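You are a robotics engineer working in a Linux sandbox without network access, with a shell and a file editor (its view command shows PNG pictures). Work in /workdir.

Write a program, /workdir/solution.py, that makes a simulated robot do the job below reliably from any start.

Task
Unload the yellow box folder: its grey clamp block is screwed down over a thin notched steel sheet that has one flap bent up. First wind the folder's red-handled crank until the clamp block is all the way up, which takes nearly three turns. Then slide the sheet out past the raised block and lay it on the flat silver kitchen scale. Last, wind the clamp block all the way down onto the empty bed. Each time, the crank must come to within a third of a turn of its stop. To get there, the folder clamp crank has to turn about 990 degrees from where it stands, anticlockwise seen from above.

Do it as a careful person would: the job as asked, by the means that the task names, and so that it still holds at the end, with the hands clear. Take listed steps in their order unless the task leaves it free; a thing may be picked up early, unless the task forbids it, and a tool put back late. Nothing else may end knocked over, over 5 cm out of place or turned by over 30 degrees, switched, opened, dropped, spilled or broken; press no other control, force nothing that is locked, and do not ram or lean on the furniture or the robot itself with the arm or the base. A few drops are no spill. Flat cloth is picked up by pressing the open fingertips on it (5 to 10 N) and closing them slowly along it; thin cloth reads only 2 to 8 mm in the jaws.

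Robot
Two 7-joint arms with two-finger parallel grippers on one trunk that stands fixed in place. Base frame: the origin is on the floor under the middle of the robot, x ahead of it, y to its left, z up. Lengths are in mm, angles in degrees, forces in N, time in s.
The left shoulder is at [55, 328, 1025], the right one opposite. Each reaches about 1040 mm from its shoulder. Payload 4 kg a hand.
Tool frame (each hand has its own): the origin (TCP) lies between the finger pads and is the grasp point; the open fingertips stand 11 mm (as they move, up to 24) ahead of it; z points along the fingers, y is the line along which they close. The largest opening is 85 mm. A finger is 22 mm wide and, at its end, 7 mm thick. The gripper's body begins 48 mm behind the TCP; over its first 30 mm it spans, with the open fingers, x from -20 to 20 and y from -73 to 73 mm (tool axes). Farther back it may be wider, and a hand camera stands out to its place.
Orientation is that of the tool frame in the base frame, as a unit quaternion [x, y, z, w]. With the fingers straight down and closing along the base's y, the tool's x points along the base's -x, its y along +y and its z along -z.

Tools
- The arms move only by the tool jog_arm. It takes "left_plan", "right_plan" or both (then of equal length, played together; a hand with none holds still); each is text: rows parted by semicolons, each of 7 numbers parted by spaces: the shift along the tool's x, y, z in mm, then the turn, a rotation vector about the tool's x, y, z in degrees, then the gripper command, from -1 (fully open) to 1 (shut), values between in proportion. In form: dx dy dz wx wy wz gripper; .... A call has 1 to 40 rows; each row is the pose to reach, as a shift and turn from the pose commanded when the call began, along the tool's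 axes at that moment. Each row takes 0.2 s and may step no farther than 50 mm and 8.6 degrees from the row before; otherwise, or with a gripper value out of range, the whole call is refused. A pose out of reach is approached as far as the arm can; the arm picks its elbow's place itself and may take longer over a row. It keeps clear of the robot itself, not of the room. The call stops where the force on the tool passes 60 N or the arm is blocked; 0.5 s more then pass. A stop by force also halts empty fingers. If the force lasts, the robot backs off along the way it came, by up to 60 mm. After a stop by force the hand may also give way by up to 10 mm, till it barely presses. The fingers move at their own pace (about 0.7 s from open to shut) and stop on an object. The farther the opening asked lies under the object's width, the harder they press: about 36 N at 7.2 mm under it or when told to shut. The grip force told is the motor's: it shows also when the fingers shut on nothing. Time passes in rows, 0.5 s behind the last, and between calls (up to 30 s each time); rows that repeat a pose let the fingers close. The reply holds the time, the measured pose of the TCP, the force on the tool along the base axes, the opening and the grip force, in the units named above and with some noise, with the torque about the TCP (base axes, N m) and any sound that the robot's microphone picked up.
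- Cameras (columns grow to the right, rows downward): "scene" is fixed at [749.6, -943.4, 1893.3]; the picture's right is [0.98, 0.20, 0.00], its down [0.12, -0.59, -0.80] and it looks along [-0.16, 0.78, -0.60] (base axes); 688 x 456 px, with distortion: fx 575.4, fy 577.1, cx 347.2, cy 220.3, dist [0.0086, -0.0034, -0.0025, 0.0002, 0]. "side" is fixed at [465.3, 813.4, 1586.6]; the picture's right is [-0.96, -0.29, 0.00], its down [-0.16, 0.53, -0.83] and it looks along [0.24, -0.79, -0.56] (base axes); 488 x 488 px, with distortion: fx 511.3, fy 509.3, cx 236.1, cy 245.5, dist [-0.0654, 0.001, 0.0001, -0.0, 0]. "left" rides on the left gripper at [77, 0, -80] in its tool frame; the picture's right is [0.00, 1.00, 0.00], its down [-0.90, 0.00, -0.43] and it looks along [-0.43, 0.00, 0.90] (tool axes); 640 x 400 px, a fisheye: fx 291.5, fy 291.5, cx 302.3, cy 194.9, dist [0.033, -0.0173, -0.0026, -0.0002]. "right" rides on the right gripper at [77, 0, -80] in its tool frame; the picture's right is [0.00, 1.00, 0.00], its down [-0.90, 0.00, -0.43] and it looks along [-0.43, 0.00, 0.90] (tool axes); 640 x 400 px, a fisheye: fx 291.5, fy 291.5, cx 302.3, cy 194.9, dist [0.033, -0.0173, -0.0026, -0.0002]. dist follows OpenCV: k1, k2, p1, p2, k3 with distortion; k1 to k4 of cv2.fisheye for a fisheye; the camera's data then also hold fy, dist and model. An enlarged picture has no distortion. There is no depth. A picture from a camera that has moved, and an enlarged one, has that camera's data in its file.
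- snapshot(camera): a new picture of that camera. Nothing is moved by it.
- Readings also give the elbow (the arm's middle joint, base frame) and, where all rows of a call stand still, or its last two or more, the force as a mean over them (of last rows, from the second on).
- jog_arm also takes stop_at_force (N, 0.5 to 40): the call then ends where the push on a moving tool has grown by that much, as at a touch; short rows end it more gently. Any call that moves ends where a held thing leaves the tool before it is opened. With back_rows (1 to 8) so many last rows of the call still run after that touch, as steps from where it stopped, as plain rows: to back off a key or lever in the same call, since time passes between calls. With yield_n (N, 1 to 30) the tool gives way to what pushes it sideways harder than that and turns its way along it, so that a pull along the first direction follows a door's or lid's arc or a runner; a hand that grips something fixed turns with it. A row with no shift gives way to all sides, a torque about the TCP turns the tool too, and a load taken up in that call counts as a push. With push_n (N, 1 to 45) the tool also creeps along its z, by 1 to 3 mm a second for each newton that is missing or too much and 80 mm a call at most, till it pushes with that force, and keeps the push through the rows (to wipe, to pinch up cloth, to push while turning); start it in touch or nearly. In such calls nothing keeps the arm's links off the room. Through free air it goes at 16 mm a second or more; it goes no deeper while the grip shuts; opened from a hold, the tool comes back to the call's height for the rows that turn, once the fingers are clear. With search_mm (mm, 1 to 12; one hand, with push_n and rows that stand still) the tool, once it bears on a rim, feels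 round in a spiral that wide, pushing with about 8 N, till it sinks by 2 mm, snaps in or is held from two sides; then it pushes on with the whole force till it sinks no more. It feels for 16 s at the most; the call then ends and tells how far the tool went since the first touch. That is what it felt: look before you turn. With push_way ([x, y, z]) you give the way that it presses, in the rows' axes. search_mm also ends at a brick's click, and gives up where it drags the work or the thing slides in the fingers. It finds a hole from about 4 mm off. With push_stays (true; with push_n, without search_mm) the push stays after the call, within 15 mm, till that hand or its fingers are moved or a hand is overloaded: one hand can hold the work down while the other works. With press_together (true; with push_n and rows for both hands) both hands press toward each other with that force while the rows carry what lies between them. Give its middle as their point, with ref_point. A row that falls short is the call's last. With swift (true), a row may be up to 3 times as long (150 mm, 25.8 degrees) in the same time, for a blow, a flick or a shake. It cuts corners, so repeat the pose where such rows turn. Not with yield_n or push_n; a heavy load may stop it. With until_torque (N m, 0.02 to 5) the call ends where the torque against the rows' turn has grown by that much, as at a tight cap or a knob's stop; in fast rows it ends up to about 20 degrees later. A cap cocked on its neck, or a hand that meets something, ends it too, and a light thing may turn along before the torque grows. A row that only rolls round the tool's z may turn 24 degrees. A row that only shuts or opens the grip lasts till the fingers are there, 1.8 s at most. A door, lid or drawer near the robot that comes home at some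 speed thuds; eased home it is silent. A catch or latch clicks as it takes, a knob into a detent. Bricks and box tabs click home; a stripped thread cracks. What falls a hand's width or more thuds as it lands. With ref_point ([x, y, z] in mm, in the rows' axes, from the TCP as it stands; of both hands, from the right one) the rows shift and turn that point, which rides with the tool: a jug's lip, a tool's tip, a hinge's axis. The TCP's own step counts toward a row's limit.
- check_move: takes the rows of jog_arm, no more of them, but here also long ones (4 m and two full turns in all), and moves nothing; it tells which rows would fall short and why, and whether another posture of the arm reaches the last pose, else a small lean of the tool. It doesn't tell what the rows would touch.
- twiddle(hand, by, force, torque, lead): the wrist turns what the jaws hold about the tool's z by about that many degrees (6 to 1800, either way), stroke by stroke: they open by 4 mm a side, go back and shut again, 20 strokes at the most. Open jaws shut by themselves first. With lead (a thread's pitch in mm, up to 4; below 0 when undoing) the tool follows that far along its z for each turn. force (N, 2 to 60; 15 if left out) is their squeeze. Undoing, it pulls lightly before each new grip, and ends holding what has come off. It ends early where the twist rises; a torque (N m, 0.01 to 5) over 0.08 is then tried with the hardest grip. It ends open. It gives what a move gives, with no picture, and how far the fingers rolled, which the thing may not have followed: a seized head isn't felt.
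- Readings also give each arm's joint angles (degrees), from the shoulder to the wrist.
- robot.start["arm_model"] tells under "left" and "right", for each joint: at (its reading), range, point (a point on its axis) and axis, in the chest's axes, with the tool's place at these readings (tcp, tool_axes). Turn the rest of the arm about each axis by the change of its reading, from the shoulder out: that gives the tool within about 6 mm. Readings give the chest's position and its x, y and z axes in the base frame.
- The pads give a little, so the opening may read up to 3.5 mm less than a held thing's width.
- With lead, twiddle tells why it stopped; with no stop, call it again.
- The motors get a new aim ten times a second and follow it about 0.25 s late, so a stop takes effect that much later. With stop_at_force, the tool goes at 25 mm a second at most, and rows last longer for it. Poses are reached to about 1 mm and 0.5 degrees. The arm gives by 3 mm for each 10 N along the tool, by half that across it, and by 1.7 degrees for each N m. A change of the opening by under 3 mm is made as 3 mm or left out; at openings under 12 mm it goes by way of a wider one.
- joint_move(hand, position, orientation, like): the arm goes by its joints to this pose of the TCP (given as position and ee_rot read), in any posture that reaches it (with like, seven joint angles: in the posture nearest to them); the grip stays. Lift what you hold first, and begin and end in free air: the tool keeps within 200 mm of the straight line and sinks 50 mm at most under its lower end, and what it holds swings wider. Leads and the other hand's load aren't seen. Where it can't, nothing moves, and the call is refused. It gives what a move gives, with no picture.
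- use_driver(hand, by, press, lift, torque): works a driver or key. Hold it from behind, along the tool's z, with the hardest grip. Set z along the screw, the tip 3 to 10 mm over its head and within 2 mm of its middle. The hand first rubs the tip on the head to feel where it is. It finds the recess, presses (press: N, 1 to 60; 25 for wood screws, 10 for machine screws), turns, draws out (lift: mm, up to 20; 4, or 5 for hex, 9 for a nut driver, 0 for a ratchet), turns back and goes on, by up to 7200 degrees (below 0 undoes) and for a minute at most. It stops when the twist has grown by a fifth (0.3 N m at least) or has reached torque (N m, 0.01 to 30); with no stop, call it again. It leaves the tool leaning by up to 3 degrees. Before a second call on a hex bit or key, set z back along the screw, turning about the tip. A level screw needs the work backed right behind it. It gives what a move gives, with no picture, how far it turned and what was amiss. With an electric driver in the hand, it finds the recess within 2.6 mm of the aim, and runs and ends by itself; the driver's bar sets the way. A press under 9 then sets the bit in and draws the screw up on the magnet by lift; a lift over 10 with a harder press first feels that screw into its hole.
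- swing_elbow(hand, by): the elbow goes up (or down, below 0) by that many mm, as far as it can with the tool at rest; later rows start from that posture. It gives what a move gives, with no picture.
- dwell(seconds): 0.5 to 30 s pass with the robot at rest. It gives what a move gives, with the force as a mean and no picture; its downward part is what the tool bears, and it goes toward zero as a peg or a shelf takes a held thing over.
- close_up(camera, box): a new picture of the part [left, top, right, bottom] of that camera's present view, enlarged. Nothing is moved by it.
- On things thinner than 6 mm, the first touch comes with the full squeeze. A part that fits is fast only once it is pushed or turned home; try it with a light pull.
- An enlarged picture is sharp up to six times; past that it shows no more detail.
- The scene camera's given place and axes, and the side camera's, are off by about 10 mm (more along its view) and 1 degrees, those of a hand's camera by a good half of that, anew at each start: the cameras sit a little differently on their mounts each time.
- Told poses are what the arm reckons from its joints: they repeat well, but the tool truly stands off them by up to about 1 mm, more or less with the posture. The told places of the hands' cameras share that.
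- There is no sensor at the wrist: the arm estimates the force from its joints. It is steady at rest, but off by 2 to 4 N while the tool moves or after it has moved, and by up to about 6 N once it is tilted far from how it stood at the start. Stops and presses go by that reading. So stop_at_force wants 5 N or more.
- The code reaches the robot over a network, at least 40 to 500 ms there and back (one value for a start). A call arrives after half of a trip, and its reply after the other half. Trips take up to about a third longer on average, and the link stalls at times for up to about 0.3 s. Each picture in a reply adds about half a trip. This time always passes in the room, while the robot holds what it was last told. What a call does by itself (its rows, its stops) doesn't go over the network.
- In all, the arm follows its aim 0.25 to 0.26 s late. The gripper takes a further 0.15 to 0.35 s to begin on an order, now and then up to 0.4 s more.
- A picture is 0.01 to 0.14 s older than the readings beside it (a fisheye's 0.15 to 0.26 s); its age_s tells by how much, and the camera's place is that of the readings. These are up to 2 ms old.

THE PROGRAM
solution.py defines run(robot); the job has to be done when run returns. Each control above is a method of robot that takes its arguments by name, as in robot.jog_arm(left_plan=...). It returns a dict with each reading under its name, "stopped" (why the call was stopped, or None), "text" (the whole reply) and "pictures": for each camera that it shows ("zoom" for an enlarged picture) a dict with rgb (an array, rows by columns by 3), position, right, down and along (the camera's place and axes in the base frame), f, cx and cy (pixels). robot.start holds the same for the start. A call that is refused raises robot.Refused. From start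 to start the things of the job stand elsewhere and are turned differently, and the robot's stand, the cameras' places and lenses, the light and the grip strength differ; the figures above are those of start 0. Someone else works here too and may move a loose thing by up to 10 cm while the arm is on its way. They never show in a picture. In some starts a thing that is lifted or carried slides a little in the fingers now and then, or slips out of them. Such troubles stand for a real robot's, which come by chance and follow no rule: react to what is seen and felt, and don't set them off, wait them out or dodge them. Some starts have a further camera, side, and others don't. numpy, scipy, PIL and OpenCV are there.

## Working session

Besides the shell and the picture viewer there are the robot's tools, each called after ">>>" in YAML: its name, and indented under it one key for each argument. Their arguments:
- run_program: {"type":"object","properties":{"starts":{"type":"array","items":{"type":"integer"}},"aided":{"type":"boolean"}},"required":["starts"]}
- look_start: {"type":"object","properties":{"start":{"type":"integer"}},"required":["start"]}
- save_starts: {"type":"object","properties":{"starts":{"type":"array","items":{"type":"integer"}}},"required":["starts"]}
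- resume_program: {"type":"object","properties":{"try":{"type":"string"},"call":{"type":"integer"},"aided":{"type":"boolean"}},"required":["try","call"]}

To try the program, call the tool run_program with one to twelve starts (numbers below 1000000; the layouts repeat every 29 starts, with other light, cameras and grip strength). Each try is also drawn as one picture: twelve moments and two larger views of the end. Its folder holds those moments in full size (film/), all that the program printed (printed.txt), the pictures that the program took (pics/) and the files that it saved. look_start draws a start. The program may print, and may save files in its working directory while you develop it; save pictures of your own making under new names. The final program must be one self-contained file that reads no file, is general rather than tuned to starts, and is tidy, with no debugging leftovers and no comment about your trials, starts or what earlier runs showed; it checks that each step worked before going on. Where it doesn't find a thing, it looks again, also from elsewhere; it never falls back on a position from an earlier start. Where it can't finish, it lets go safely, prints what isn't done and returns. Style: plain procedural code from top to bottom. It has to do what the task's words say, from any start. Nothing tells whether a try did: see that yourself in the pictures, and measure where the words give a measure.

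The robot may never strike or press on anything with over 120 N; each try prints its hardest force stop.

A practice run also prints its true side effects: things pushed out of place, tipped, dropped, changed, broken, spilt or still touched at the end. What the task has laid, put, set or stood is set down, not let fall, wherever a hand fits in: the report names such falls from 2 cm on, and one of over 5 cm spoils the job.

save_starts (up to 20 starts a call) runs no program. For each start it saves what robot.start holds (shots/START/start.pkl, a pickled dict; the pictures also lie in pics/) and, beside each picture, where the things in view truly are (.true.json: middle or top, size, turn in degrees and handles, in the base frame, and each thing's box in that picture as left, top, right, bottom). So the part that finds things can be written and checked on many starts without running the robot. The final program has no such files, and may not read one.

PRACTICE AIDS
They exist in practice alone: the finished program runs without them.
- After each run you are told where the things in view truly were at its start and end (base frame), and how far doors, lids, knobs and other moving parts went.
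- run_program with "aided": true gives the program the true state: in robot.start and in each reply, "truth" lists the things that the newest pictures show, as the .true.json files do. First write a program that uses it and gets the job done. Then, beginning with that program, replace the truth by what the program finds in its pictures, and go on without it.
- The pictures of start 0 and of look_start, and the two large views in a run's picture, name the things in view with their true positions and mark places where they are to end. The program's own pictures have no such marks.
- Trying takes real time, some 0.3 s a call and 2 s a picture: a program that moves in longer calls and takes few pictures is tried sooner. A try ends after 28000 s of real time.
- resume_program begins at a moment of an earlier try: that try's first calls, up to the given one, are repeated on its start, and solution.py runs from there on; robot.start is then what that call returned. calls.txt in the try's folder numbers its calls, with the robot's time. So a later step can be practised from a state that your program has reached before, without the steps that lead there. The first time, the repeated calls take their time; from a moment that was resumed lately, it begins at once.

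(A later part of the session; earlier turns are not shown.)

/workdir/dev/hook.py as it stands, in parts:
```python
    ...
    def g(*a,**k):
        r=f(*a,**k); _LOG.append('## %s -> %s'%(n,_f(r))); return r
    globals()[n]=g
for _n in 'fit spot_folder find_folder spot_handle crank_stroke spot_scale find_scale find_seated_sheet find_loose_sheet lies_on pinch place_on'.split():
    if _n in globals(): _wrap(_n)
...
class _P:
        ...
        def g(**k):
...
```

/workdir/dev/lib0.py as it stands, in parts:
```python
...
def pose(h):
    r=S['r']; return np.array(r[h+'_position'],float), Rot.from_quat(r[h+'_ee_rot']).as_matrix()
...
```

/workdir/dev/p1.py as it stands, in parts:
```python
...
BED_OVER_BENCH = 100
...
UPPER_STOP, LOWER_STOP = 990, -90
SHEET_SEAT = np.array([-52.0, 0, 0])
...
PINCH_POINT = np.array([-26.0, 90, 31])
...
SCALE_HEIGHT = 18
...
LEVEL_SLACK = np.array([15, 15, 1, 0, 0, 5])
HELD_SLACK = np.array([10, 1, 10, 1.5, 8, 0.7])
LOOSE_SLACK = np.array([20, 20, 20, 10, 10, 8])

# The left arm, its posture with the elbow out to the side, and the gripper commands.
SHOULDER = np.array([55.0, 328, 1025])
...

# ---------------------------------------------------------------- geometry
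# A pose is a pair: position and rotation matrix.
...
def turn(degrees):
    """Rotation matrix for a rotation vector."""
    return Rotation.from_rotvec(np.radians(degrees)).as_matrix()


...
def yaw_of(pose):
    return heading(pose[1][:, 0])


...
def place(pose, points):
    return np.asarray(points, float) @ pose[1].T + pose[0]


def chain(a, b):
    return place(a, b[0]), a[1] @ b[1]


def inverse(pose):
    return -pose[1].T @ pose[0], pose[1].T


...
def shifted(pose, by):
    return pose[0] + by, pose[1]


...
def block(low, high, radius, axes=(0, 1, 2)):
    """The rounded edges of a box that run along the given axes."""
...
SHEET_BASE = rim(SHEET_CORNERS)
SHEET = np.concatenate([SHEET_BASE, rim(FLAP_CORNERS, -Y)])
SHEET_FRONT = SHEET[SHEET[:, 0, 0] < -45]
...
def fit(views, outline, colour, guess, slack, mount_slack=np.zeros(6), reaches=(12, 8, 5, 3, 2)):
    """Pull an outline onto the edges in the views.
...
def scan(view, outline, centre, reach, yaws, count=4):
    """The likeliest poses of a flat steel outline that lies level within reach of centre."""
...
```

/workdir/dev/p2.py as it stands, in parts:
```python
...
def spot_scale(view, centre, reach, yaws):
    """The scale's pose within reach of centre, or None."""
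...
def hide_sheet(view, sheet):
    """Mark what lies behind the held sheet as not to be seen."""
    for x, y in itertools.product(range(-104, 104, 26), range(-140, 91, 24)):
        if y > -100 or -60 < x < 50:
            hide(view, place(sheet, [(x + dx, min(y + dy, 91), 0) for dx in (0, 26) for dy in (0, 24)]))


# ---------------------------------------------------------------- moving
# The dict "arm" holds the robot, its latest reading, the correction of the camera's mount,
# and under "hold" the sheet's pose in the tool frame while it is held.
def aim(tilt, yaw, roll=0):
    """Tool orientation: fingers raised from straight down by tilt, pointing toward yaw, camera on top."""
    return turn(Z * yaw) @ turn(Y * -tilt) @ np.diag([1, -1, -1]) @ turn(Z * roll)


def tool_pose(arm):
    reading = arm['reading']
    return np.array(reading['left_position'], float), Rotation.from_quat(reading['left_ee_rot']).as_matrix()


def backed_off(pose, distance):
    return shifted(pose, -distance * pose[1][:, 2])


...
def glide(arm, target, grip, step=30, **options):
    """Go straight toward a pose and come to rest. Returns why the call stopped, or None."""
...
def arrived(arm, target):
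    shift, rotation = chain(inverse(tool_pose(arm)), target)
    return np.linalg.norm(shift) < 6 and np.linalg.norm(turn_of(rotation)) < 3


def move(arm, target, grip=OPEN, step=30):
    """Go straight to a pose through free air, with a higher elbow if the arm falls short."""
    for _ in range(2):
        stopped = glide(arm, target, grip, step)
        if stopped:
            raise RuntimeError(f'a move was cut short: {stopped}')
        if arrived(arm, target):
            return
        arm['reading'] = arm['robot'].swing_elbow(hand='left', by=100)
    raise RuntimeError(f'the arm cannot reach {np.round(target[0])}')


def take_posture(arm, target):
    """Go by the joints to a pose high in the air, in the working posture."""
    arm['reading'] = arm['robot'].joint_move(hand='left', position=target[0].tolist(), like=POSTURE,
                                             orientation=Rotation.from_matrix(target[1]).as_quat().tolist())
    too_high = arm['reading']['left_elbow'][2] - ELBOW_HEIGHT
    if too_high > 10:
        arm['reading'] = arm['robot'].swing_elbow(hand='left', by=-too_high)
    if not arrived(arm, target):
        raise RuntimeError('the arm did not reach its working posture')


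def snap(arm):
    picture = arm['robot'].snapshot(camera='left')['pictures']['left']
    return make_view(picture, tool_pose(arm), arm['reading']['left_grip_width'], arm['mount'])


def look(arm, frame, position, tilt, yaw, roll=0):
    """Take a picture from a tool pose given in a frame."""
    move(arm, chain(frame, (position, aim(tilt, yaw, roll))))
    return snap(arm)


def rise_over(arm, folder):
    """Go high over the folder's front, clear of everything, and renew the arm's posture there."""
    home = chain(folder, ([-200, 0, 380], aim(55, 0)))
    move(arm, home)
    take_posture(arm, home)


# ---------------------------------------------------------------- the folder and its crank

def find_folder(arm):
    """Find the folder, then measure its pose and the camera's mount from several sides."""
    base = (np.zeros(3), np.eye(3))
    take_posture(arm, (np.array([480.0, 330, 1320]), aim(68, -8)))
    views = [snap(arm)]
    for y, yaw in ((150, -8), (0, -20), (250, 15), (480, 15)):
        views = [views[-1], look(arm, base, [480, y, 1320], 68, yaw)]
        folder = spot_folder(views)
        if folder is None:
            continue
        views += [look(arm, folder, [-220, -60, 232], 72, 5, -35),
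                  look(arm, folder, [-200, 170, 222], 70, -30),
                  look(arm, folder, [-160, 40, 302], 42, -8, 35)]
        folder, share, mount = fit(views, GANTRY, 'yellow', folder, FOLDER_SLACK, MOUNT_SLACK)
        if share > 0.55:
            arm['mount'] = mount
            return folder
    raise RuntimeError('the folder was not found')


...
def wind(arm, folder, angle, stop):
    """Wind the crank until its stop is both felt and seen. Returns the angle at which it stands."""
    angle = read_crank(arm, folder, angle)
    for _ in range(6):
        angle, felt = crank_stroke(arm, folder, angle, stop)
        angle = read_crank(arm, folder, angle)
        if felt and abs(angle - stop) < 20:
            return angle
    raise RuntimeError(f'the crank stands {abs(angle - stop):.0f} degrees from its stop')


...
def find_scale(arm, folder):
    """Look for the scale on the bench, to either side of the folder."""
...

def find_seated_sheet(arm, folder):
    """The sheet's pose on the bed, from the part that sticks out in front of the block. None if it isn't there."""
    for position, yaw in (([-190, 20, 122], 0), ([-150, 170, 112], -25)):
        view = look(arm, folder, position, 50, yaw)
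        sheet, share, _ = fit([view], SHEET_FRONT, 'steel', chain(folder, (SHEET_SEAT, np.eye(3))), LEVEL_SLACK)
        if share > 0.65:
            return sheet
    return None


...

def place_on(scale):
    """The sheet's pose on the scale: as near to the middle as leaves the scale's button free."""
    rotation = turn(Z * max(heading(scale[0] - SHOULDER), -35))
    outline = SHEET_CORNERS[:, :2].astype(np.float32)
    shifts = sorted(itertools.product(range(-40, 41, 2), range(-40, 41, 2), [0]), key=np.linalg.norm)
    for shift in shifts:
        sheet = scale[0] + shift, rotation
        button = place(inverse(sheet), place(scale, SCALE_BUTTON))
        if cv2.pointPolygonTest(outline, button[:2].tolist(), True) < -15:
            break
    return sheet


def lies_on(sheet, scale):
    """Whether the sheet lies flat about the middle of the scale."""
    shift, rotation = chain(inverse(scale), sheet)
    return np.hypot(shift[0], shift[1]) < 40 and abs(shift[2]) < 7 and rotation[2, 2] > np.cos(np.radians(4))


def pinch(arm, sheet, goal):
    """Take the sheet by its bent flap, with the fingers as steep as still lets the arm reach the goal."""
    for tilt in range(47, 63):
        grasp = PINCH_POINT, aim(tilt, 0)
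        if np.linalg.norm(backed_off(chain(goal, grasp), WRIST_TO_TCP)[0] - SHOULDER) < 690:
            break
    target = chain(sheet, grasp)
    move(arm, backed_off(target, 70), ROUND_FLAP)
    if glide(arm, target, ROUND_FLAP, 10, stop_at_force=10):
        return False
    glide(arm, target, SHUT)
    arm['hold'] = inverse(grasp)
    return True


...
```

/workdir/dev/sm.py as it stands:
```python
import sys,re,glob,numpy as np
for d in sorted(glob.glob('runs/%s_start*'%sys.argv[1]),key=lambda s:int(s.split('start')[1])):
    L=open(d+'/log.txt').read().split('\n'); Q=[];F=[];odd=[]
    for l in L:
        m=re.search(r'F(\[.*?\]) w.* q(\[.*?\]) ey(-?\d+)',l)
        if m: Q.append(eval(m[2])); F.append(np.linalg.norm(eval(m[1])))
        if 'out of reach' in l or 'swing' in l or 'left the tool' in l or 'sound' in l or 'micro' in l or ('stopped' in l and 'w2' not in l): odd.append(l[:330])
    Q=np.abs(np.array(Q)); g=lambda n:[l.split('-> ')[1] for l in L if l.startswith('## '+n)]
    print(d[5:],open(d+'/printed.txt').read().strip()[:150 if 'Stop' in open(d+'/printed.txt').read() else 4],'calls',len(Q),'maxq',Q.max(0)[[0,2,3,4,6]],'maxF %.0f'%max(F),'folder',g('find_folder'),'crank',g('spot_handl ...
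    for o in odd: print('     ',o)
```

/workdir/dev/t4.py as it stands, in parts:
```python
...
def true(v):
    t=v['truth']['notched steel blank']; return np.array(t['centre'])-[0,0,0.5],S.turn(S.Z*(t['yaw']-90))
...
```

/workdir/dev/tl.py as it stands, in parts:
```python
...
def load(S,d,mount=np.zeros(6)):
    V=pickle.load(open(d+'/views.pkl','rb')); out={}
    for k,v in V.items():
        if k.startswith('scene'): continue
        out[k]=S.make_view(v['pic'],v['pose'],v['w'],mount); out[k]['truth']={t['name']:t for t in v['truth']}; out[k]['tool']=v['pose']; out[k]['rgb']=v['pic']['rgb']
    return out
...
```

```bash
cd /workdir && cp dev/p1.py dev/p1_v1.py && cp dev/p2.py dev/p2_v1.py && python - <<'E'
s=open('dev/p1.py').read()
old=s[s.index("# The left arm, its posture"):s.index("# ---------------------------------------------------------------- geometry")]
new='''# The left arm. Its working posture is taken up at READY: the upper arm leans forward and the elbow
# stands out to the left, which keeps the joints far from their ends and from singular places.
SHOULDER = np.array([55.0, 328, 1025])
WRIST_TO_TCP = 309
READY = np.array([640.0, 130, 1360])
POSTURE = [-25, 33, -65, 105, 90, 45, -80]
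ELBOW_HEIGHT = 1360

# Gripper commands.
OPEN, ROUND_HANDLE, ROUND_FLAP, SHUT = -1, -0.3, 0.3, 1


'''
s=s.replace(old,new); open('dev/p1.py','w').write(s)

s=open('dev/p2.py').read()
def swap(a,b,new):
    global s
    i=s.index(a); j=s.index(b,i) if b else len(s)
    s=s[:i]+new+s[j:]
swap("# The dict \"arm\" holds","def aim",'''# The dict "arm" holds the robot, its latest reading and the correction of the camera's mount.
# While the sheet is held, "hold" is its pose in the tool frame and "trail" lists the poses it has passed.

''')
swap("def move(arm","def snap",'''def move(arm, target, grip=OPEN, step=30):
    """Go straight to a pose through free air."""
    stopped = glide(arm, target, grip, step)
    if stopped or not arrived(arm, target):
        raise RuntimeError(f'the hand did not get to {np.round(target[0])} ({stopped or "out of reach"})')


def move_by_joints(arm, target):
    """Go to a pose high in the air, with the joints as near to POSTURE as they can be."""
    arm['reading'] = arm['robot'].joint_move(hand='left', position=target[0].tolist(), like=POSTURE,
                                             orientation=Rotation.from_matrix(target[1]).as_quat().tolist())
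    if not arrived(arm, target):
        raise RuntimeError(f'the hand did not get to {np.round(target[0])}')


def take_posture(arm):
    """Take up the working posture. The hand has to be high in the air."""
    move_by_joints(arm, (READY, aim(55, 0)))
    arm['reading'] = arm['robot'].swing_elbow(hand='left', by=ELBOW_HEIGHT - arm['reading']['left_elbow'][2])


''')
swap("def look(arm","# ---------------------------------------------------------------- the folder and",'''def look(arm, frame, position, tilt, yaw, roll=0):
    """Take a picture from a tool pose given in a frame, or from as near to it as the arm reaches."""
    stopped = glide(arm, chain(frame, (position, aim(tilt, yaw, roll))), OPEN)
    if stopped:
        raise RuntimeError(f'the hand met something ({stopped})')
    return snap(arm)


def rise_over(arm, folder):
    """Go high over the folder's front, clear of everything, and renew the posture if it has drifted."""
    home = chain(folder, ([-200, 0, 380], aim(55, 0)))
    glide(arm, home, OPEN)
    joints = arm['reading']['left_joint angles']
    if tool_pose(arm)[0][2] > home[0][2] - 30 and (joints[1] < 25 or np.abs(joints).max() > 165):
        take_posture(arm)
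    move(arm, home)


''')
s=s.replace("    take_posture(arm, (np.array([480.0, 330, 1320]), aim(68, -8)))\n","    move_by_joints(arm, (np.array([480.0, 330, 1320]), aim(68, -8)))\n")
s=s.replace("""            continue
        views += [look""","""            continue
        take_posture(arm)
        rise_over(arm, folder)
        views += [look""")
s=s.replace("    for _ in range(6):\n        angle, felt","    for _ in range(8):\n        angle, felt")
swap("def find_seated_sheet","def place_on",'''def follow_scale(view, scale):
    """The scale's pose if the view shows it where it was or a little way off, else None."""
    return spot_scale(view, scale[0], 130, yaw_of(scale) + np.arange(-45, 46, 3))


def find_seated_sheet(arm, folder, near):
    """The sheet's pose on the bed, from the part that sticks out in front of the block. None if it isn't there."""
    x, y, _ = place(inverse(folder), near[0])
    if x < -100 or abs(y) > 100:
        return None
    for position, yaw in (([-190, 20, 122], 0), ([-150, 170, 112], -25)):
        view = look(arm, folder, position, 50, yaw)
        sheet, share, _ = fit([view], SHEET_FRONT, 'steel', chain(folder, ([x, y, 0], np.eye(3))), LEVEL_SLACK)
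        if share > 0.65:
            return sheet
    return None


def find_loose_sheet(arm, folder, near):
    """The sheet's pose where it was laid or has fallen, about the pose near."""
    frame = np.append(near[0][:2], folder[0][2]), turn(Z * yaw_of(near))
    views = [look(arm, frame, [-170, 30, 120], 50, 0)]
    for position, yaw in (([-150, 130, 180], -20), ([-190, 20, 200], 0)):
        views.append(look(arm, frame, position, 50, yaw))
        guesses = [guess for depth in (0, 50, BED_OVER_BENCH - SCALE_HEIGHT, BED_OVER_BENCH)
                   for guess in scan(views[-1], SHEET_BASE, frame[0] - depth * Z, 180, range(0, 360, 3), count=2)]
        sheet, share, _ = max((fit(views, SHEET, 'steel', guess, LOOSE_SLACK) for guess in guesses),
                              key=lambda entry: entry[1])
        if share > 0.55:
            return sheet
    raise RuntimeError('the sheet was not found')


def find_sheet(arm, folder, near):
    return find_seated_sheet(arm, folder, near) or find_loose_sheet(arm, folder, near)


''')
swap("def pinch(arm","",'''def grasp_for(sheet, goal):
    """The tool's pose on the flap, in the sheet's frame: tilted so that the arm reaches both the sheet and the goal."""
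    def strain(tilt):
        grasp = PINCH_POINT, aim(tilt, 0)
        near = np.linalg.norm(backed_off(chain(sheet, grasp), WRIST_TO_TCP + 70)[0] - SHOULDER)
        far = np.linalg.norm(backed_off(chain(goal, grasp), WRIST_TO_TCP)[0] - SHOULDER)
        return max(0, 280 - near) + max(0, far - 690) + abs(tilt - 47) / 10

    return PINCH_POINT, aim(min(range(25, 63), key=strain), 0)


def fingers_apart(arm):
    """Whether there is something as thick as the sheet between the shut fingers."""
    return arm['reading']['left_grip_width'] > 0.5


def pinch(arm, folder, sheet, grasp):
    """Come down to the sheet and take it by its bent flap. Returns whether the fingers hold it."""
    target = chain(sheet, grasp)
    before = backed_off(target, 70)
    move(arm, shifted(before, max(0, folder[0][2] + 70 - before[0][2]) * Z), ROUND_FLAP)
    if any(glide(arm, pose, ROUND_FLAP, 10, stop_at_force=10) for pose in (before, target)):
        return False
    glide(arm, target, SHUT)
    if fingers_apart(arm):
        arm['hold'], arm['trail'] = inverse(grasp), []
    return fingers_apart(arm)


def see_held_sheet(arm):
    """Measure how the sheet sits in the fingers now. Returns the view and whether it shows the sheet there."""
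    view, tool = snap(arm), tool_pose(arm)
    sheet, share, _ = fit([view], SHEET_BASE, 'steel', chain(tool, arm['hold']), HELD_SLACK,
                          reaches=(25, 15, 8, 5, 3, 2))
    if share > 0.5:
        arm['hold'] = chain(inverse(tool), sheet)
    hide_sheet(view, chain(tool, arm['hold']))
    return view, share > 0.5


def carry(arm, sheet, step=15, **options):
    """Bring the held sheet to a pose. Returns whether it is still held."""
    target = chain(sheet, inverse(arm['hold']))
    stopped = glide(arm, target, SHUT, step, **options) or ''
    if 'left the tool' in stopped or not (fingers_apart(arm) or see_held_sheet(arm)[1]):
        return False
    if stopped or not arrived(arm, target):
        raise RuntimeError(f'the sheet did not get to {np.round(sheet[0])} ({stopped or "out of reach"})')
    arm['trail'].append(sheet)
    return True


def release(arm):
    """Open the fingers a little and draw them up off the flap."""
    tool = tool_pose(arm)
    glide(arm, tool, 0.5)
    arm['hold'] = None
    move(arm, shifted(backed_off(tool, 20), 45 * Z), 0.5, 15)


def bring_out(arm, folder, sheet, scale):
    """Slide the held sheet out to the front and carry it past the folder. Returns whether it is still held."""
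    x, y, _ = place(inverse(folder), sheet[0])
    side = np.sign(place(inverse(folder), scale[0])[1])
    if not carry(arm, shifted(sheet, folder[1] @ [0, 2, 3])):
        return False
    if y * side > 310:
        return carry(arm, shifted(sheet, 80 * Z), 8, stop_at_force=20)
    if not (carry(arm, shifted(sheet, folder[1] @ [min(0, -182 - x), 2, 3]), 8, stop_at_force=20)
            and carry(arm, chain(folder, ([-182, y, 50], np.eye(3))), 8, stop_at_force=20)):
        return False
    see_held_sheet(arm)
    return carry(arm, chain(folder, ([-182, 310 * side, 50], np.eye(3))))


def lay_down(arm, scale):
    """Look for the scale once more, and lower the held sheet onto it. Returns the scale's pose."""
    goal = place_on(scale)
    if not carry(arm, shifted(goal, goal[1] @ [-130, 0, 120])):
        return scale
    for offset in ([-130, 0, 50], [-130, 0, 130], [-130, -70, 130]):
        if not carry(arm, shifted(goal, goal[1] @ offset)):
            return scale
        seen = follow_scale(see_held_sheet(arm)[0], scale)
        if seen is not None:
            break
    else:
        raise RuntimeError('the scale is no longer seen')
    goal = place_on(seen)
    if carry(arm, shifted(goal, 50 * Z)) and carry(arm, shifted(goal, 20 * Z)):
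        see_held_sheet(arm)
        target = chain(shifted(goal, Z), inverse(arm['hold']))
        if glide(arm, target, SHUT, 3, stop_at_force=6):
            glide(arm, shifted(tool_pose(arm), 2 * Z), SHUT)
        elif not arrived(arm, target):
            raise RuntimeError('the sheet did not get down to the scale')
    return seen


def unload(arm, folder):
    """Take the sheet from the bed to the scale, and take it up again if it doesn't end there."""
    scale = find_scale(arm, folder)
    sheet = find_sheet(arm, folder, chain(folder, (SHEET_SEAT, np.eye(3))))
    for _ in range(4):
        if pinch(arm, folder, sheet, grasp_for(sheet, place_on(scale))):
            if bring_out(arm, folder, sheet, scale):
                scale = lay_down(arm, scale)
            sheet = chain(tool_pose(arm), arm['hold'])
        release(arm)
        sheet = find_sheet(arm, folder, sheet)
        view = snap(arm)
        hide_sheet(view, sheet)
        scale = follow_scale(view, scale) or scale
        if lies_on(sheet, scale):
            return
    raise RuntimeError('the sheet does not lie on the scale')


def let_go(arm):
    """Put the sheet, if it is held, back the way it came. Then open the fingers and draw them back."""
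    if arm['hold'] is not None:
        see_held_sheet(arm)
        for sheet in arm['trail'][::-1]:
            if not carry(arm, sheet, 8, stop_at_force=15):
                break
    tool = tool_pose(arm)
    glide(arm, tool, ROUND_HANDLE)
    glide(arm, backed_off(tool, 90), ROUND_HANDLE, 15, stop_at_force=20)


def run(robot):
    arm = {'robot': robot, 'reading': robot.start, 'mount': np.zeros(6), 'hold': None, 'trail': []}
    to_do = ['wind the clamp block up', 'lay the sheet on the scale', 'wind the clamp block down']
    try:
        folder = find_folder(arm)
        angle = wind(arm, folder, 0, UPPER_STOP)
        to_do.pop(0)
        unload(arm, folder)
        to_do.pop(0)
        wind(arm, folder, angle, LOWER_STOP)
        print('Done: the sheet lies on the scale and the clamp block is down on the empty bed.')
        return
    except (RuntimeError, robot.Refused) as trouble:
        print(f'Stopped, as {trouble}. Not done: {", ".join(to_do)}.')
    try:
        let_go(arm)
    except (RuntimeError, robot.Refused) as trouble:
        print(f'Could not let go safely, as {trouble}.')
''')
open('dev/p2.py','w').write(s)
E
sed -i 's/lies_on pinch place_on/lies_on pinch place_on follow_scale grasp_for/' dev/hook.py
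cat dev/p1.py dev/p2.py dev/hook.py > solution.py; python -c "import ast;ast.parse(open('solution.py').read())"; python - <<'E'
import json,glob
from collections import defaultdict
L=defaultdict(list)
for s in range(29):
    for f in sorted(glob.glob('/workdir/shots/%d/pics/*scene*.true.json'%s)):
        t=json.load(open(f)); t=t if isinstance(t,list) else t.get('things',t)
        for x in t:
            if x['name']=='notched steel blank': L[(int(x['centre'][0])+52,int(x['centre'][1]))].append(s)
for k in sorted(L): print(k,L[k])
E
```

```text
(682, 130) [8, 12]
(682, 180) [2]
(682, 230) [1, 4, 10, 17, 23]
(682, 280) [11]
(682, 330) [7, 13, 15]
(732, 130) [20, 22]
(732, 180) [16]
(732, 230) [19, 24, 27]
(732, 330) [0, 25]
(782, 180) [5, 28]
(782, 230) [6, 9, 26]
(782, 280) [21]
(832, 130) [3]
(832, 280) [14, 18]
```

>>> run_program:
  starts: [412,7,3,8]
  aided: true

```text
start 412: the program ran to its end; ended at 218 s after 90 calls; force stops 0; side effects: none; picture: runs/017_start412/film.png
truly, at the start (base frame, mm): folder clamp crank middle [819.0, 230.0, 1141.0], turned to 90.0 degrees (shut 0.0, open 1080.0); notched steel blank middle [730.0, 230.0, 961.0], turned 90.0 degrees; kitchen scale middle [760.0, -230.0, 869.0], turned 0.0 degrees; long flap middle [652.0, 230.0, 961.0], turned to 0.0 degrees (shut 0.0, open 90.0); folder apron lever middle [640.0, 230.0, 942.0], turned to -0.0 degrees (shut 0.0, open 93.0); end flap middle [730.0, 320.0, 984.0], turned to 90.0 degrees (shut 0.0, open 90.0); folder clamp finger middle [778.0, 230.0, 989.0], slid to 2.0 (shut 0.0, open 24.0); end flap middle [730.0, 117.0, 961.0], turned to 1.0 degrees (shut 0.0, open 90.0); long flap middle [809.0, 230.0, 962.0], turned to 3.2 degrees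 (shut 0.0, open 90.0)
truly, at the end (base frame, mm): folder clamp crank middle [782.0, 193.0, 1139.0], turned to 0.3 degrees (shut 0.0, open 1080.0); notched steel blank middle [737.0, -219.0, 878.0], turned 55.0 degrees; kitchen scale middle [760.0, -230.0, 869.0], turned 0.0 degrees; end flap middle [672.0, -312.0, 879.0], turned to 1.0 degrees (shut 0.0, open 90.0); folder apron lever middle [640.0, 230.0, 942.0], turned to -0.0 degrees (shut 0.0, open 93.0); folder clamp finger middle [778.0, 230.0, 987.0], slid to 0.0 (shut 0.0, open 24.0); long flap middle [672.0, -174.0, 878.0], turned to -0.0 degrees (shut 0.0, open 90.0)
truly, parts that move: folder clamp crank turns from 0 (shut) to 1080 (open) degrees: 90 at the start, 0 to 1080 on the way, 0.3 at the end; long flap turns from 0 (shut) to 90 (open) degrees: 0 at the start, 0 to 0 on the way, -0 at the end; folder apron lever turns from 0 (shut) to 93 (open) degrees: -0 at the start, -0 to -0 on the way, -0 at the end; end flap turns from 0 (shut) to 90 (open) degrees: 90 at the start, 90 to 90 on the way, 90 at the end; folder clamp finger slides from 0 (shut) to 24 (open) mm: 2 at the start, 0 to 24 on the way, 0 at the end; end flap turns from 0 (shut) to 90 (open) degrees: 1 at the start, 1 to 1 on the way, 1 at the end; long flap turns from 0 (shut) to 90 (open) degrees: 3.2 at the start, 3.2 to 3.2 on the way, 3.2 at the end; long flap turns from 0 (shut) to 90 (open) degrees: 0 at the start, 0 to 0 on the way, -0 at the end
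Done: the sheet lies on the scale and the clamp block is down on the empty bed.

start 7: the program ran to its end; ended at 125 s after 56 calls; force stops 0; side effects: none; picture: runs/017_start7/film.png
truly, at the start (base frame, mm): folder clamp crank middle [719.0, 330.0, 1141.0], turned to 90.0 degrees (shut 0.0, open 1080.0); notched steel blank middle [630.0, 330.0, 961.0], turned 90.0 degrees; kitchen scale middle [660.0, -130.0, 869.0], turned 0.0 degrees; long flap middle [552.0, 330.0, 961.0], turned to 0.0 degrees (shut 0.0, open 90.0); folder apron lever middle [540.0, 330.0, 942.0], turned to -0.0 degrees (shut 0.0, open 93.0); end flap middle [630.0, 420.0, 984.0], turned to 90.0 degrees (shut 0.0, open 90.0); end flap middle [630.0, 217.0, 961.0], turned to 1.0 degrees (shut 0.0, open 90.0); folder clamp finger middle [678.0, 330.0, 989.0], slid to 2.0 (shut 0.0, open 24.0); long flap middle [709.0, 330.0, 962.0], turned to 3.2 degrees (shut 0.0, open 90.0); batch card middle [610.0, -590.0, 860.0], turned -90.0 degrees; kitchen scale tare button middle [715.0, -216.0, 879.0], slid to -0.0 (shut 0.0, open 2.0)
truly, at the end (base frame, mm): folder clamp crank middle [682.0, 293.0, 1163.0], turned to 1080.0 degrees (shut 0.0, open 1080.0); notched steel blank middle [631.0, 330.0, 960.0], turned 90.0 degrees; kitchen scale middle [660.0, -130.0, 869.0], turned 0.0 degrees; end flap middle [631.0, 421.0, 984.0], turned to 89.8 degrees (shut 0.0, open 90.0); long flap middle [552.0, 330.0, 960.0], turned to -0.0 degrees (shut 0.0, open 90.0); folder apron lever middle [540.0, 330.0, 942.0], turned to -0.0 degrees (shut 0.0, open 93.0); folder clamp finger middle [678.0, 330.0, 1011.0], slid to 24.0 (shut 0.0, open 24.0); long flap middle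 [709.0, 330.0, 962.0], turned to 3.2 degrees (shut 0.0, open 90.0); end flap middle [631.0, 217.0, 961.0], turned to 1.0 degrees (shut 0.0, open 90.0); batch card middle [610.0, -590.0, 860.0], turned -90.0 degrees; kitchen scale tare button middle [715.0, -216.0, 879.0], slid to -0.0 (shut 0.0, open 2.0)
truly, parts that move: folder clamp crank turns from 0 (shut) to 1080 (open) degrees: 90 at the start, 89.8 to 1080 on the way, 1080 at the end; long flap turns from 0 (shut) to 90 (open) degrees: 0 at the start, 0 to 0 on the way, -0 at the end; folder apron lever turns from 0 (shut) to 93 (open) degrees: -0 at the start, -0 to -0 on the way, -0 at the end; end flap turns from 0 (shut) to 90 (open) degrees: 90 at the start, 90 to 90 on the way, 90 at the end; end flap turns from 0 (shut) to 90 (open) degrees: 1 at the start, 1 to 1 on the way, 1 at the end; folder clamp finger slides from 0 (shut) to 24 (open) mm: 2 at the start, 2 to 24 on the way, 24 at the end; long flap turns from 0 (shut) to 90 (open) degrees: 3.2 at the start, 3.2 to 3.2 on the way, 3.2 at the end; kitchen scale tare button slides from 0 (shut) to 2 (open) mm: -0 at the start, -0 to -0 on the way, -0 at the end
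Stopped, as the sheet did not get to [ 500.   20. 1010.] (out of reach). Not done: lay the sheet on the scale, wind the clamp block down.

start 3: the program ran to its end; ended at 216 s after 90 calls; force stops 0; side effects: none; picture: runs/017_start3/film.png
truly, at the start (base frame, mm): folder clamp crank middle [869.0, 130.0, 1141.0], turned to 90.0 degrees (shut 0.0, open 1080.0); notched steel blank middle [780.0, 130.0, 961.0], turned 90.0 degrees; kitchen scale middle [810.0, -330.0, 869.0], turned 0.0 degrees; folder apron lever middle [690.0, 130.0, 942.0], turned to -0.0 degrees (shut 0.0, open 93.0); long flap middle [702.0, 130.0, 961.0], turned to 0.0 degrees (shut 0.0, open 90.0); end flap middle [780.0, 220.0, 984.0], turned to 90.0 degrees (shut 0.0, open 90.0)
truly, at the end (base frame, mm): folder clamp crank middle [832.0, 93.0, 1139.0], turned to 0.0 degrees (shut 0.0, open 1080.0); notched steel blank middle [791.0, -321.0, 879.0], turned 55.0 degrees; kitchen scale middle [810.0, -330.0, 869.0], turned 0.0 degrees; folder apron lever middle [690.0, 130.0, 942.0], turned to -0.0 degrees (shut 0.0, open 93.0); folder clamp finger middle [828.0, 130.0, 987.0], slid to -0.0 (shut 0.0, open 24.0); long flap middle [727.0, -275.0, 878.0], turned to -0.0 degrees (shut 0.0, open 90.0); end flap middle [725.0, -413.0, 879.0], turned to 1.0 degrees (shut 0.0, open 90.0)
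truly, parts that move: folder clamp crank turns from 0 (shut) to 1080 (open) degrees: 90 at the start, 0 to 1079.9 on the way, 0 at the end; folder apron lever turns from 0 (shut) to 93 (open) degrees: -0 at the start, -0 to -0 on the way, -0 at the end; long flap turns from 0 (shut) to 90 (open) degrees: 0 at the start, 0 to 0 on the way, -0 at the end; end flap turns from 0 (shut) to 90 (open) degrees: 90 at the start, 1 to 90 on the way, 1 at the end; end flap turns from 0 (shut) to 90 (open) degrees: 90 at the start, 90 to 90 on the way, 90 at the end; folder clamp finger slides from 0 (shut) to 24 (open) mm: 2 at the start, -0 to 24 on the way, -0 at the end; end flap turns from 0 (shut) to 90 (open) degrees: 1 at the start, 1 to 1 on the way, 1 at the end; long flap turns from 0 (shut) to 90 (open) degrees: 0 at the start, 0 to 0 on the way, -0 at the end
Done: the sheet lies on the scale and the clamp block is down on the empty bed.

start 8: the program ran to its end; ended at 208 s after 94 calls; force stops 0; side effects: none; picture: runs/017_start8/film.png
truly, at the start (base frame, mm): folder clamp crank middle [719.0, 130.0, 1141.0], turned to 90.0 degrees (shut 0.0, open 1080.0); notched steel blank middle [630.0, 130.0, 961.0], turned 90.0 degrees; kitchen scale middle [660.0, -330.0, 869.0], turned 0.0 degrees; end flap middle [630.0, 220.0, 984.0], turned to 90.0 degrees (shut 0.0, open 90.0); long flap middle [552.0, 130.0, 961.0], turned to 0.0 degrees (shut 0.0, open 90.0); folder apron lever middle [540.0, 130.0, 942.0], turned to -0.0 degrees (shut 0.0, open 93.0); folder clamp finger middle [678.0, 130.0, 989.0], slid to 2.0 (shut 0.0, open 24.0); long flap middle [709.0, 130.0, 962.0], turned to 3.2 degrees (shut 0.0, open 90.0); kitchen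 scale tare button middle [715.0, -416.0, 879.0], slid to -0.0 (shut 0.0, open 2.0); end flap middle [630.0, 17.0, 961.0], turned to 1.0 degrees (shut 0.0, open 90.0)
truly, at the end (base frame, mm): folder clamp crank middle [682.0, 93.0, 1139.0], turned to 0.0 degrees (shut 0.0, open 1080.0); notched steel blank middle [638.0, -319.0, 879.0], turned 56.0 degrees; kitchen scale middle [660.0, -330.0, 869.0], turned 0.0 degrees; long flap middle [573.0, -275.0, 878.0], turned to -0.0 degrees (shut 0.0, open 90.0); end flap middle [574.0, -413.0, 879.0], turned to 1.0 degrees (shut 0.0, open 90.0); end flap middle [688.0, -245.0, 902.0], turned to 89.8 degrees (shut 0.0, open 90.0); folder apron lever middle [540.0, 130.0, 942.0], turned to -0.0 degrees (shut 0.0, open 93.0); folder clamp finger middle [678.0, 130.0, 987.0], slid to 0.0 (shut 0.0, open 24.0); long flap middle [703.0, -363.0, 880.0], turned to 3.2 degrees (shut 0.0, open 90.0); kitchen scale tare button middle [715.0, -416.0, 879.0], slid to -0.0 (shut 0.0, open 2.0)
truly, parts that move: folder clamp crank turns from 0 (shut) to 1080 (open) degrees: 90 at the start, 0 to 1080 on the way, 0 at the end; end flap turns from 0 (shut) to 90 (open) degrees: 90 at the start, 90 to 90 on the way, 90 at the end; long flap turns from 0 (shut) to 90 (open) degrees: 0 at the start, 0 to 0 on the way, -0 at the end; folder apron lever turns from 0 (shut) to 93 (open) degrees: -0 at the start, -0 to -0 on the way, -0 at the end; folder clamp finger slides from 0 (shut) to 24 (open) mm: 2 at the start, -0 to 24 on the way, 0 at the end; long flap turns from 0 (shut) to 90 (open) degrees: 3.2 at the start, 3.2 to 3.2 on the way, 3.2 at the end; kitchen scale tare button slides from 0 (shut) to 2 (open) mm: -0 at the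 start, -0 to -0 on the way, -0 at the end; end flap turns from 0 (shut) to 90 (open) degrees: 1 at the start, 1 to 1 on the way, 1 at the end
Done: the sheet lies on the scale and the clamp block is down on the empty bed.
```

```bash
cd /workdir && cat > dev/lq.sh <<'E'
grep -E '^[0-9]+ (jog|joint|swing)' runs/$1/log.txt | sed -E 's/F\[[^]]*\] w[^ ]* //; s/ now.*//; s/\.[0-9]//g; s/, /,/g; s/left hand out of reach,approached as far as the arm can://' | cut -c1-${2:-200}
E
sh dev/lq.sh 017_start7; echo; sh dev/lq.sh 017_start8 | sed -n '26,62p'; python dev/sm.py 017 | cut -c1-200
```

```text
1 joint t8 p[479,330,1320] q[23,-28,18,110,5,28,4] ey411 ez1399  
3 jog_a t10 p[481,149,1320] q[-9,-21,-32,104,16,30,-29] ey313 ez1417  
5 joint t13 p[640,130,1359] q[8,14,-36,59,43,66,-41] ey323 ez1433  
6 swing t16 p[640,129,1359] q[-8,37,-103,58,94,94,-53] ey380 ez1365  
7 jog_a t19 p[485,332,1337] q[-63,42,-147,91,80,98,-54] ey587 ez1338  
8 jog_a t20 p[485,331,1337] q[-62,42,-146,90,80,98,-54] ey586 ez1339  
9 jog_a t22 p[465,272,1189] q[-70,33,-137,135,98,78,-141] ey546 ez1381  
11 jog_a t26 p[485,501,1179] q[-91,85,-138,106,62,64,4] ey748 ez1067  
13 jog_a t28 p[526,371,1259] q[-72,42,-128,86,60,82,3] ey600 ez1341  
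15 jog_a t31 p[481,330,1339] q[-92,31,-143,90,58,74,-44] ey542 ez1388  
16 jog_a t32 p[481,330,1340] q[-92,31,-143,90,58,74,-44] ey542 ez1388  
18 jog_a t34 p[697,329,1237] q[-52,33,-90,84,69,52,-46] ey512 ez1382  
19 jog_a t38 p[762,330,1191] q[-41,39,-79,79,76,49,-48] ey509 ez1354  
20 jog_a t40 p[763,329,1191] q[-41,40,-80,78,76,49,-47] ey509 ez1353  
21 jog_a t43 p[681,403,1193] q[-64,36,-92,92,71,44,-44] ey552 ez1370  
22 jog_a t46 p[591,338,1195] q[-80,25,-107,105,66,42,-56] ey499 ez1410  
23 jog_a t48 p[674,257,1197] q[-42,24,-78,92,70,45,-61] ey449 ez1411  
24 jog_a t51 p[765,321,1199] q[-38,37,-74,77,71,47,-46] ey490 ez1366  
25 jog_a t54 p[681,403,1201] q[-65,32,-88,91,65,41,-40] ey534 ez1384  
26 jog_a t57 p[591,338,1203] q[-84,21,-106,104,60,38,-50] ey476 ez1420  
27 jog_a t60 p[673,257,1205] q[-40,21,-73,91,64,43,-57] ey433 ez1419  
28 jog_a t62 p[765,321,1207] q[-37,34,-70,76,66,46,-43] ey477 ez1376  
29 jog_a t65 p[680,402,1209] q[-65,30,-86,89,58,39,-36] ey517 ez1394  
30 jog_a t68 p[591,339,1211] q[-87,18,-106,103,53,36,-44] ey456 ez1427  
31 jog_a t70 p[615,283,1212] q[-67,12,-89,99,49,35,-47] ey409 ez1438  
32 jog_a t74 p[681,257,1213] q[-37,20,-68,88,60,42,-53] ey422 ez1422 stopped in row 7 (left hand): the force on the tool changed by as much as was asked; the commanded pose
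33 jog_a t75 p[682,257,1213] q[-38,20,-69,89,60,41,-52] ey424 ez1422  
34 jog_a t77 p[609,256,1265] q[-67,11,-93,90,42,43,-40] ey400 ez1440  
35 jog_a t79 p[480,330,1340] q[-99,29,-143,90,53,69,-40] ey525 ez1395  
36 jog_a t80 p[481,330,1340] q[-99,29,-143,90,53,69,-40] ey524 ez1395  
38 jog_a t82 p[491,199,1219] q[-70,49,-128,104,51,53,-14] ey632 ez1303  
40 jog_a t85 p[492,352,1081] q[-106,24,-120,129,73,26,-64] ey485 ez1412  
42 jog_a t87 p[552,418,1039] q[-84,27,-87,122,76,21,-56] ey515 ez1403  
43 jog_a t88 p[553,418,1039] q[-84,27,-87,122,76,21,-56] ey518 ez1401  
44 jog_a t91 p[603,419,991] q[-65,33,-69,120,100,21,-78] ey534 ez1383  
45 jog_a t92 p[603,418,991] q[-64,33,-69,119,100,21,-78] ey534 ez1383  
46 jog_a t93 p[604,420,994] q[-64,32,-68,119,96,21,-75] ey527 ez1387  
47 jog_a t99 p[472,421,993] q[-100,26,-93,138,111,13,-88] ey502 ez1407  
48 jog_a t102 p[474,419,1041] q[-143,8,-121,132,128,-14,-108] ey352 ez1442  
50 jog_a t105 p[474,316,1041] q[-177,9,-175,135,172,-7,-170] ey315 ez1441  [' row 8 (row 8: joint 1,3,5,7 at its end (1 is at the shoulder); short by 15 mm and 0 degrees)']
52 jog_a t110 p[473,419,1042] q[-129,13,-112,132,153,-8,-133] ey391 ez1436  
53 jog_a t113 p[472,420,995] q[-101,18,-88,138,150,6,-129] ey448 ez1427  
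54 jog_a t119 p[603,420,996] q[-50,21,-43,120,136,4,-120] ey445 ez1420  
55 jog_a t120 p[604,420,996] q[-50,20,-42,120,136,3,-120] ey444 ez1420  
56 jog_a t125 p[536,420,1056] q[-82,5,-65,123,131,-12,-116] ey364 ez1444  

32 jog_a t80 p[590,135,1209] q[-33,35,-104,97,85,71,-73] ey469 ez1374  
33 jog_a t82 p[616,82,1210] q[-18,35,-93,89,87,72,-73] ey417 ez1372  
34 jog_a t86 p[679,57,1211] q[-10,41,-87,78,90,71,-66] ey388 ez1346 stopped in row 7 (left hand): the force on the tool changed by as much as was asked; the commanded pose
35 jog_a t87 p[680,55,1212] q[-10,41,-87,77,90,71,-66] ey386 ez1346  
36 jog_a t88 p[607,65,1264] q[-15,33,-95,80,83,76,-66] ey400 ez1381  
37 jog_a t90 p[480,129,1339] q[-35,21,-117,81,72,90,-68] ey424 ez1420  
38 joint t95 p[640,130,1360] q[6,15,-38,58,44,66,-41] ey325 ez1433  
39 swing t98 p[640,130,1359] q[-8,37,-103,58,94,94,-53] ey379 ez1365  
40 jog_a t100 p[479,127,1339] q[-27,25,-118,81,79,98,-71] ey422 ez1408  
42 jog_a t102 p[490,-0,1218] q[-22,52,-124,100,87,74,-51] ey469 ez1288  
44 jog_a t105 p[489,148,1081] q[-25,40,-106,120,89,86,-105] ey452 ez1353  
46 jog_a t106 p[551,218,1036] q[-36,51,-104,121,97,81,-95] ey531 ez1296  
47 jog_a t107 p[552,218,1039] q[-36,50,-104,121,97,81,-95] ey528 ez1298  
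48 jog_a t111 p[601,218,989] q[-32,57,-95,118,106,78,-94] ey526 ez1259  
49 jog_a t112 p[603,219,991] q[-32,57,-95,119,107,78,-95] ey527 ez1258  
50 jog_a t113 p[603,220,993] q[-33,57,-95,118,106,78,-94] ey529 ez1260  
51 jog_a t119 p[472,221,993] q[-33,48,-105,137,96,84,-113] ey511 ez1311  
52 jog_a t122 p[472,218,1040] q[-38,45,-113,131,89,84,-105] ey522 ez1327  
54 jog_a t127 p[472,-91,1042] q[27,48,-75,91,92,96,-111] ey198 ez1309  
55 jog_a t130 p[561,-155,1030] q[10,57,-83,90,103,66,-74] ey283 ez1262  
56 jog_a t132 p[560,-155,961] q[10,62,-79,95,111,64,-82] ey277 ez1229  
58 jog_a t134 p[664,-229,961] q[20,69,-76,65,105,58,-60] ey209 ez1182  
59 jog_a t136 p[664,-229,933] q[19,71,-75,68,109,56,-64] ey211 ez1166  
61 jog_a t138 p[666,-229,913] q[19,72,-74,68,111,55,-66] ey210 ez1157  
62 jog_a t140 p[666,-229,913] q[19,72,-74,68,111,55,-66] ey210 ez1157  
63 jog_a t141 p[653,-221,972] q[18,67,-77,69,106,59,-62] ey220 ez1192  
64 jog_a t143 p[515,-198,1080] q[17,52,-84,86,100,70,-75] ey245 ez1287  
66 jog_a t145 p[589,-127,1138] q[-4,60,-103,79,86,62,-30] ey366 ez1240  
69 jog_a t149 p[480,127,1341] q[-30,22,-116,80,75,94,-69] ey421 ez1416  
70 joint t153 p[640,130,1360] q[7,15,-37,59,44,66,-41] ey325 ez1433  
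71 swing t156 p[640,130,1359] q[-8,37,-104,58,95,95,-53] ey379 ez1363  
72 jog_a t158 p[480,128,1339] q[-26,26,-119,81,81,99,-72] ey422 ez1405  
74 jog_a t160 p[613,65,1258] q[-13,40,-102,80,92,84,-67] ey402 ez1352  
75 jog_a t164 p[677,55,1212] q[-10,46,-95,78,98,78,-66] ey392 ez1320  
76 jog_a t166 p[678,57,1213] q[-10,46,-96,78,97,78,-66] ey394 ez1320  
77 jog_a t169 p[591,127,1211] q[-29,42,-111,97,91,80,-72] ey479 ez1339  
78 jog_a t171 p[673,203,1209] q[-35,51,-110,89,95,76,-58] ey524 ez1297  
017_start3 Done calls 73 maxq [ 68 118 124 127 134] maxF 10 folder ['P([832.7, 130.3, 959.7] [0.0, 0.0, 0.1])'] crank ['0.52', '990.53', '990.53', '-89.54'] loose ['P([792.2, -318.7, 878.6] [-0.2, 0.8
      6 swing t19 p[640.0, 130.0, 1359.9] F[0.4, 1.0, 0.4] w85.2/0.1 q[-8, 37, -104, 58, 95, 95, -53] ey379 ez1364   now90.0 sheet[780.0, 130.0, 961.0] y90.0 t0
      37 swing t94 p[639.6, 129.7, 1360.3] F[-0.5, 1.7, 0.3] w84.8/0.1 q[-8, 37, -104, 58, 95, 95, -53] ey379 ez1363   now1079.8 sheet[780.0, 130.0, 960.0] y90.0 t0
017_start7 Stopped, as the sheet did not get to [ 500.   20. 1010.] (out of reach). Not done: lay the sheet on the scale, wind the clamp block down. calls 45 maxq [177 175 138 172 170] maxF 17 folder 
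      6 swing t16 p[640.0, 129.9, 1359.7] F[1.1, -2.3, 1.6] w85.1/0.0 q[-8, 37, -103, 58, 94, 94, -53] ey380 ez1365   now90.0 sheet[630.0, 330.0, 961.0] y90.0 t0
      50 jog_a t105 p[474.9, 316.3, 1041.7] F[-0.9, 0.2, -0.7] w0.8/31.4 q[-177, 9, -175, 135, 172, -7, -170] ey315 ez1441  ['left hand out of reach, approached as far as the arm can: row 8 (row 8: jo
017_start8 Done calls 77 maxq [ 67 124 137 176 173] maxF 10 folder ['P([680.5, 128.5, 959.7] [0.0, 0.0, -0.0])'] crank ['-0.1', '990.71', '989.65', '-89.75'] loose ['P([637.2, -319.6, 876.2] [-0.9, 0.
      6 swing t17 p[639.9, 129.6, 1359.9] F[-0.4, 1.7, -1.2] w85.3/0.1 q[-8, 37, -104, 58, 95, 95, -53] ey379 ez1363   now90.0 sheet[630.0, 130.0, 961.0] y90.0 t0
      17 swing t42 p[640.1, 129.9, 1359.7] F[-0.3, -0.3, -0.9] w85.3/0.0 q[-8, 37, -104, 58, 95, 94, -53] ey380 ez1364   now90.0 sheet[630.0, 130.0, 961.0] y90.0 t0
      39 swing t98 p[640.5, 130.2, 1359.7] F[0.2, -0.6, -0.8] w85.3/0.1 q[-8, 37, -103, 58, 94, 94, -53] ey379 ez1365   now1080.0 sheet[630.0, 130.0, 960.0] y90.0 t0
      71 swing t156 p[640.0, 130.0, 1359.6] F[-0.4, 1.2, -1.4] w85.3/0.1 q[-8, 37, -104, 58, 95, 95, -53] ey379 ez1363   now1080.0 sheet[638.0, -319.0, 879.0] y56.0 t0
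017_start412 Done calls 73 maxq [ 77 130 126 118 142] maxF 18 folder ['P([779.7, 229.3, 961.1] [0.0, 0.0, 0.1])'] crank ['-0.32', '990.42', '989.91', '-88.54'] loose ['P([736.2, -218.3, 878.1] [-0.6, 
      6 swing t20 p[639.9, 129.7, 1359.4] F[4.1, 1.6, -1.3] w85.2/0.1 q[-8, 37, -104, 58, 95, 95, -53] ey379 ez1364   now90.0 sheet[730.0, 230.0, 961.0] y90.0 t0
      37 swing t98 p[640.2, 130.0, 1360.0] F[2.7, 1.0, -0.5] w85.2/0.0 q[-8, 37, -103, 58, 95, 95, -53] ey379 ez1364   now1080.0 sheet[730.0, 230.0, 960.0] y90.0 t0
```

```bash
cd /workdir && python - <<'E'
s=open('dev/p1.py').read()
s=s.replace("ELBOW_HEIGHT = 1360\n","ELBOW_HEIGHT = 1335\n"); open('dev/p1.py','w').write(s)
s=open('dev/p2.py').read()
s=s.replace('''def move(arm, target, grip=OPEN, step=30):''','''def keep_elbow_out(arm):
    """Swing the elbow down again if it has crept up."""
    too_high = arm['reading']['left_elbow'][2] - ELBOW_HEIGHT
    if too_high > 30:
        arm['reading'] = arm['robot'].swing_elbow(hand='left', by=-too_high)


def move(arm, target, grip=OPEN, step=30):''')
s=s.replace('''({stopped or "out of reach"})')


def move_by_joints''','''({stopped or "out of reach"})')
    keep_elbow_out(arm)


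def move_by_joints''')
s=s.replace('''    arm['reading'] = arm['robot'].swing_elbow(hand='left', by=ELBOW_HEIGHT - arm['reading']['left_elbow'][2])
''','''    keep_elbow_out(arm)
''')
s=s.replace('''    arm['trail'].append(sheet)
''','''    arm['trail'].append(sheet)
    keep_elbow_out(arm)
''')
s=s.replace('''    if tool_pose(arm)[0][2] > home[0][2] - 30 and (joints[1] < 25 or np.abs(joints).max() > 165):
        take_posture(arm)
    move(arm, home)
''','''    if tool_pose(arm)[0][2] > home[0][2] - 30 and (joints[1] < 15 or np.abs(joints).max() > 165):
        take_posture(arm)
    move(arm, home)
''')
s=s.replace('''        take_posture(arm)
        rise_over(arm, folder)
''','''        take_posture(arm)
        move(arm, chain(folder, ([-200, 0, 380], aim(55, 0))))
''')
open('dev/p2.py','w').write(s)
E
cat dev/p1.py dev/p2.py dev/hook.py > solution.py
cat > dev/sm.py <<'E'
import sys,re,glob,numpy as np
for d in sorted(glob.glob('runs/%s_start*'%sys.argv[1]),key=lambda s:int(s.split('start')[1])):
    L=open(d+'/log.txt').read().split('\n'); Q=[];F=[];odd=[];E=[];sw=0;jm=0
    for l in L:
        m=re.search(r'F(\[.*?\]) w.* q(\[.*?\]) ey(-?\d+) ez(\d+)',l)
        if m and int(l.split()[0])>5: Q.append(eval(m[2])); F.append(np.linalg.norm(eval(m[1]))); E.append(int(m[4]))
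        sw+=' swing ' in l; jm+=' joint ' in l
        if 'out of reach' in l or 'left the tool' in l or 'sound' in l or 'micro' in l or ('stopped' in l and 'w2' not in l): odd.append(re.sub(r'; the commanded.*?(now|got)','',l)[:300])
    Q=np.array(Q); g=lambda n:[l.split('-> ')[1] for l in L if l.startswith('## '+n)]; pr=open(d+'/printed.txt').read().strip()
    print(d[5:],pr[:150 if 'Stop' in pr else 4],'sw',sw,'jm',jm,'q',' '.join('%d..%d'%(a,b) for a,b in zip(Q.min(0),Q.max(0))),'ez',min(E),'F%.0f'%max(F),g('find_folder')[0][2:24] if g('find_folder') else '','cr',len(g('spot_handle')))
    for o in odd: print('     ',o)
E
```

```text
(no output)
```

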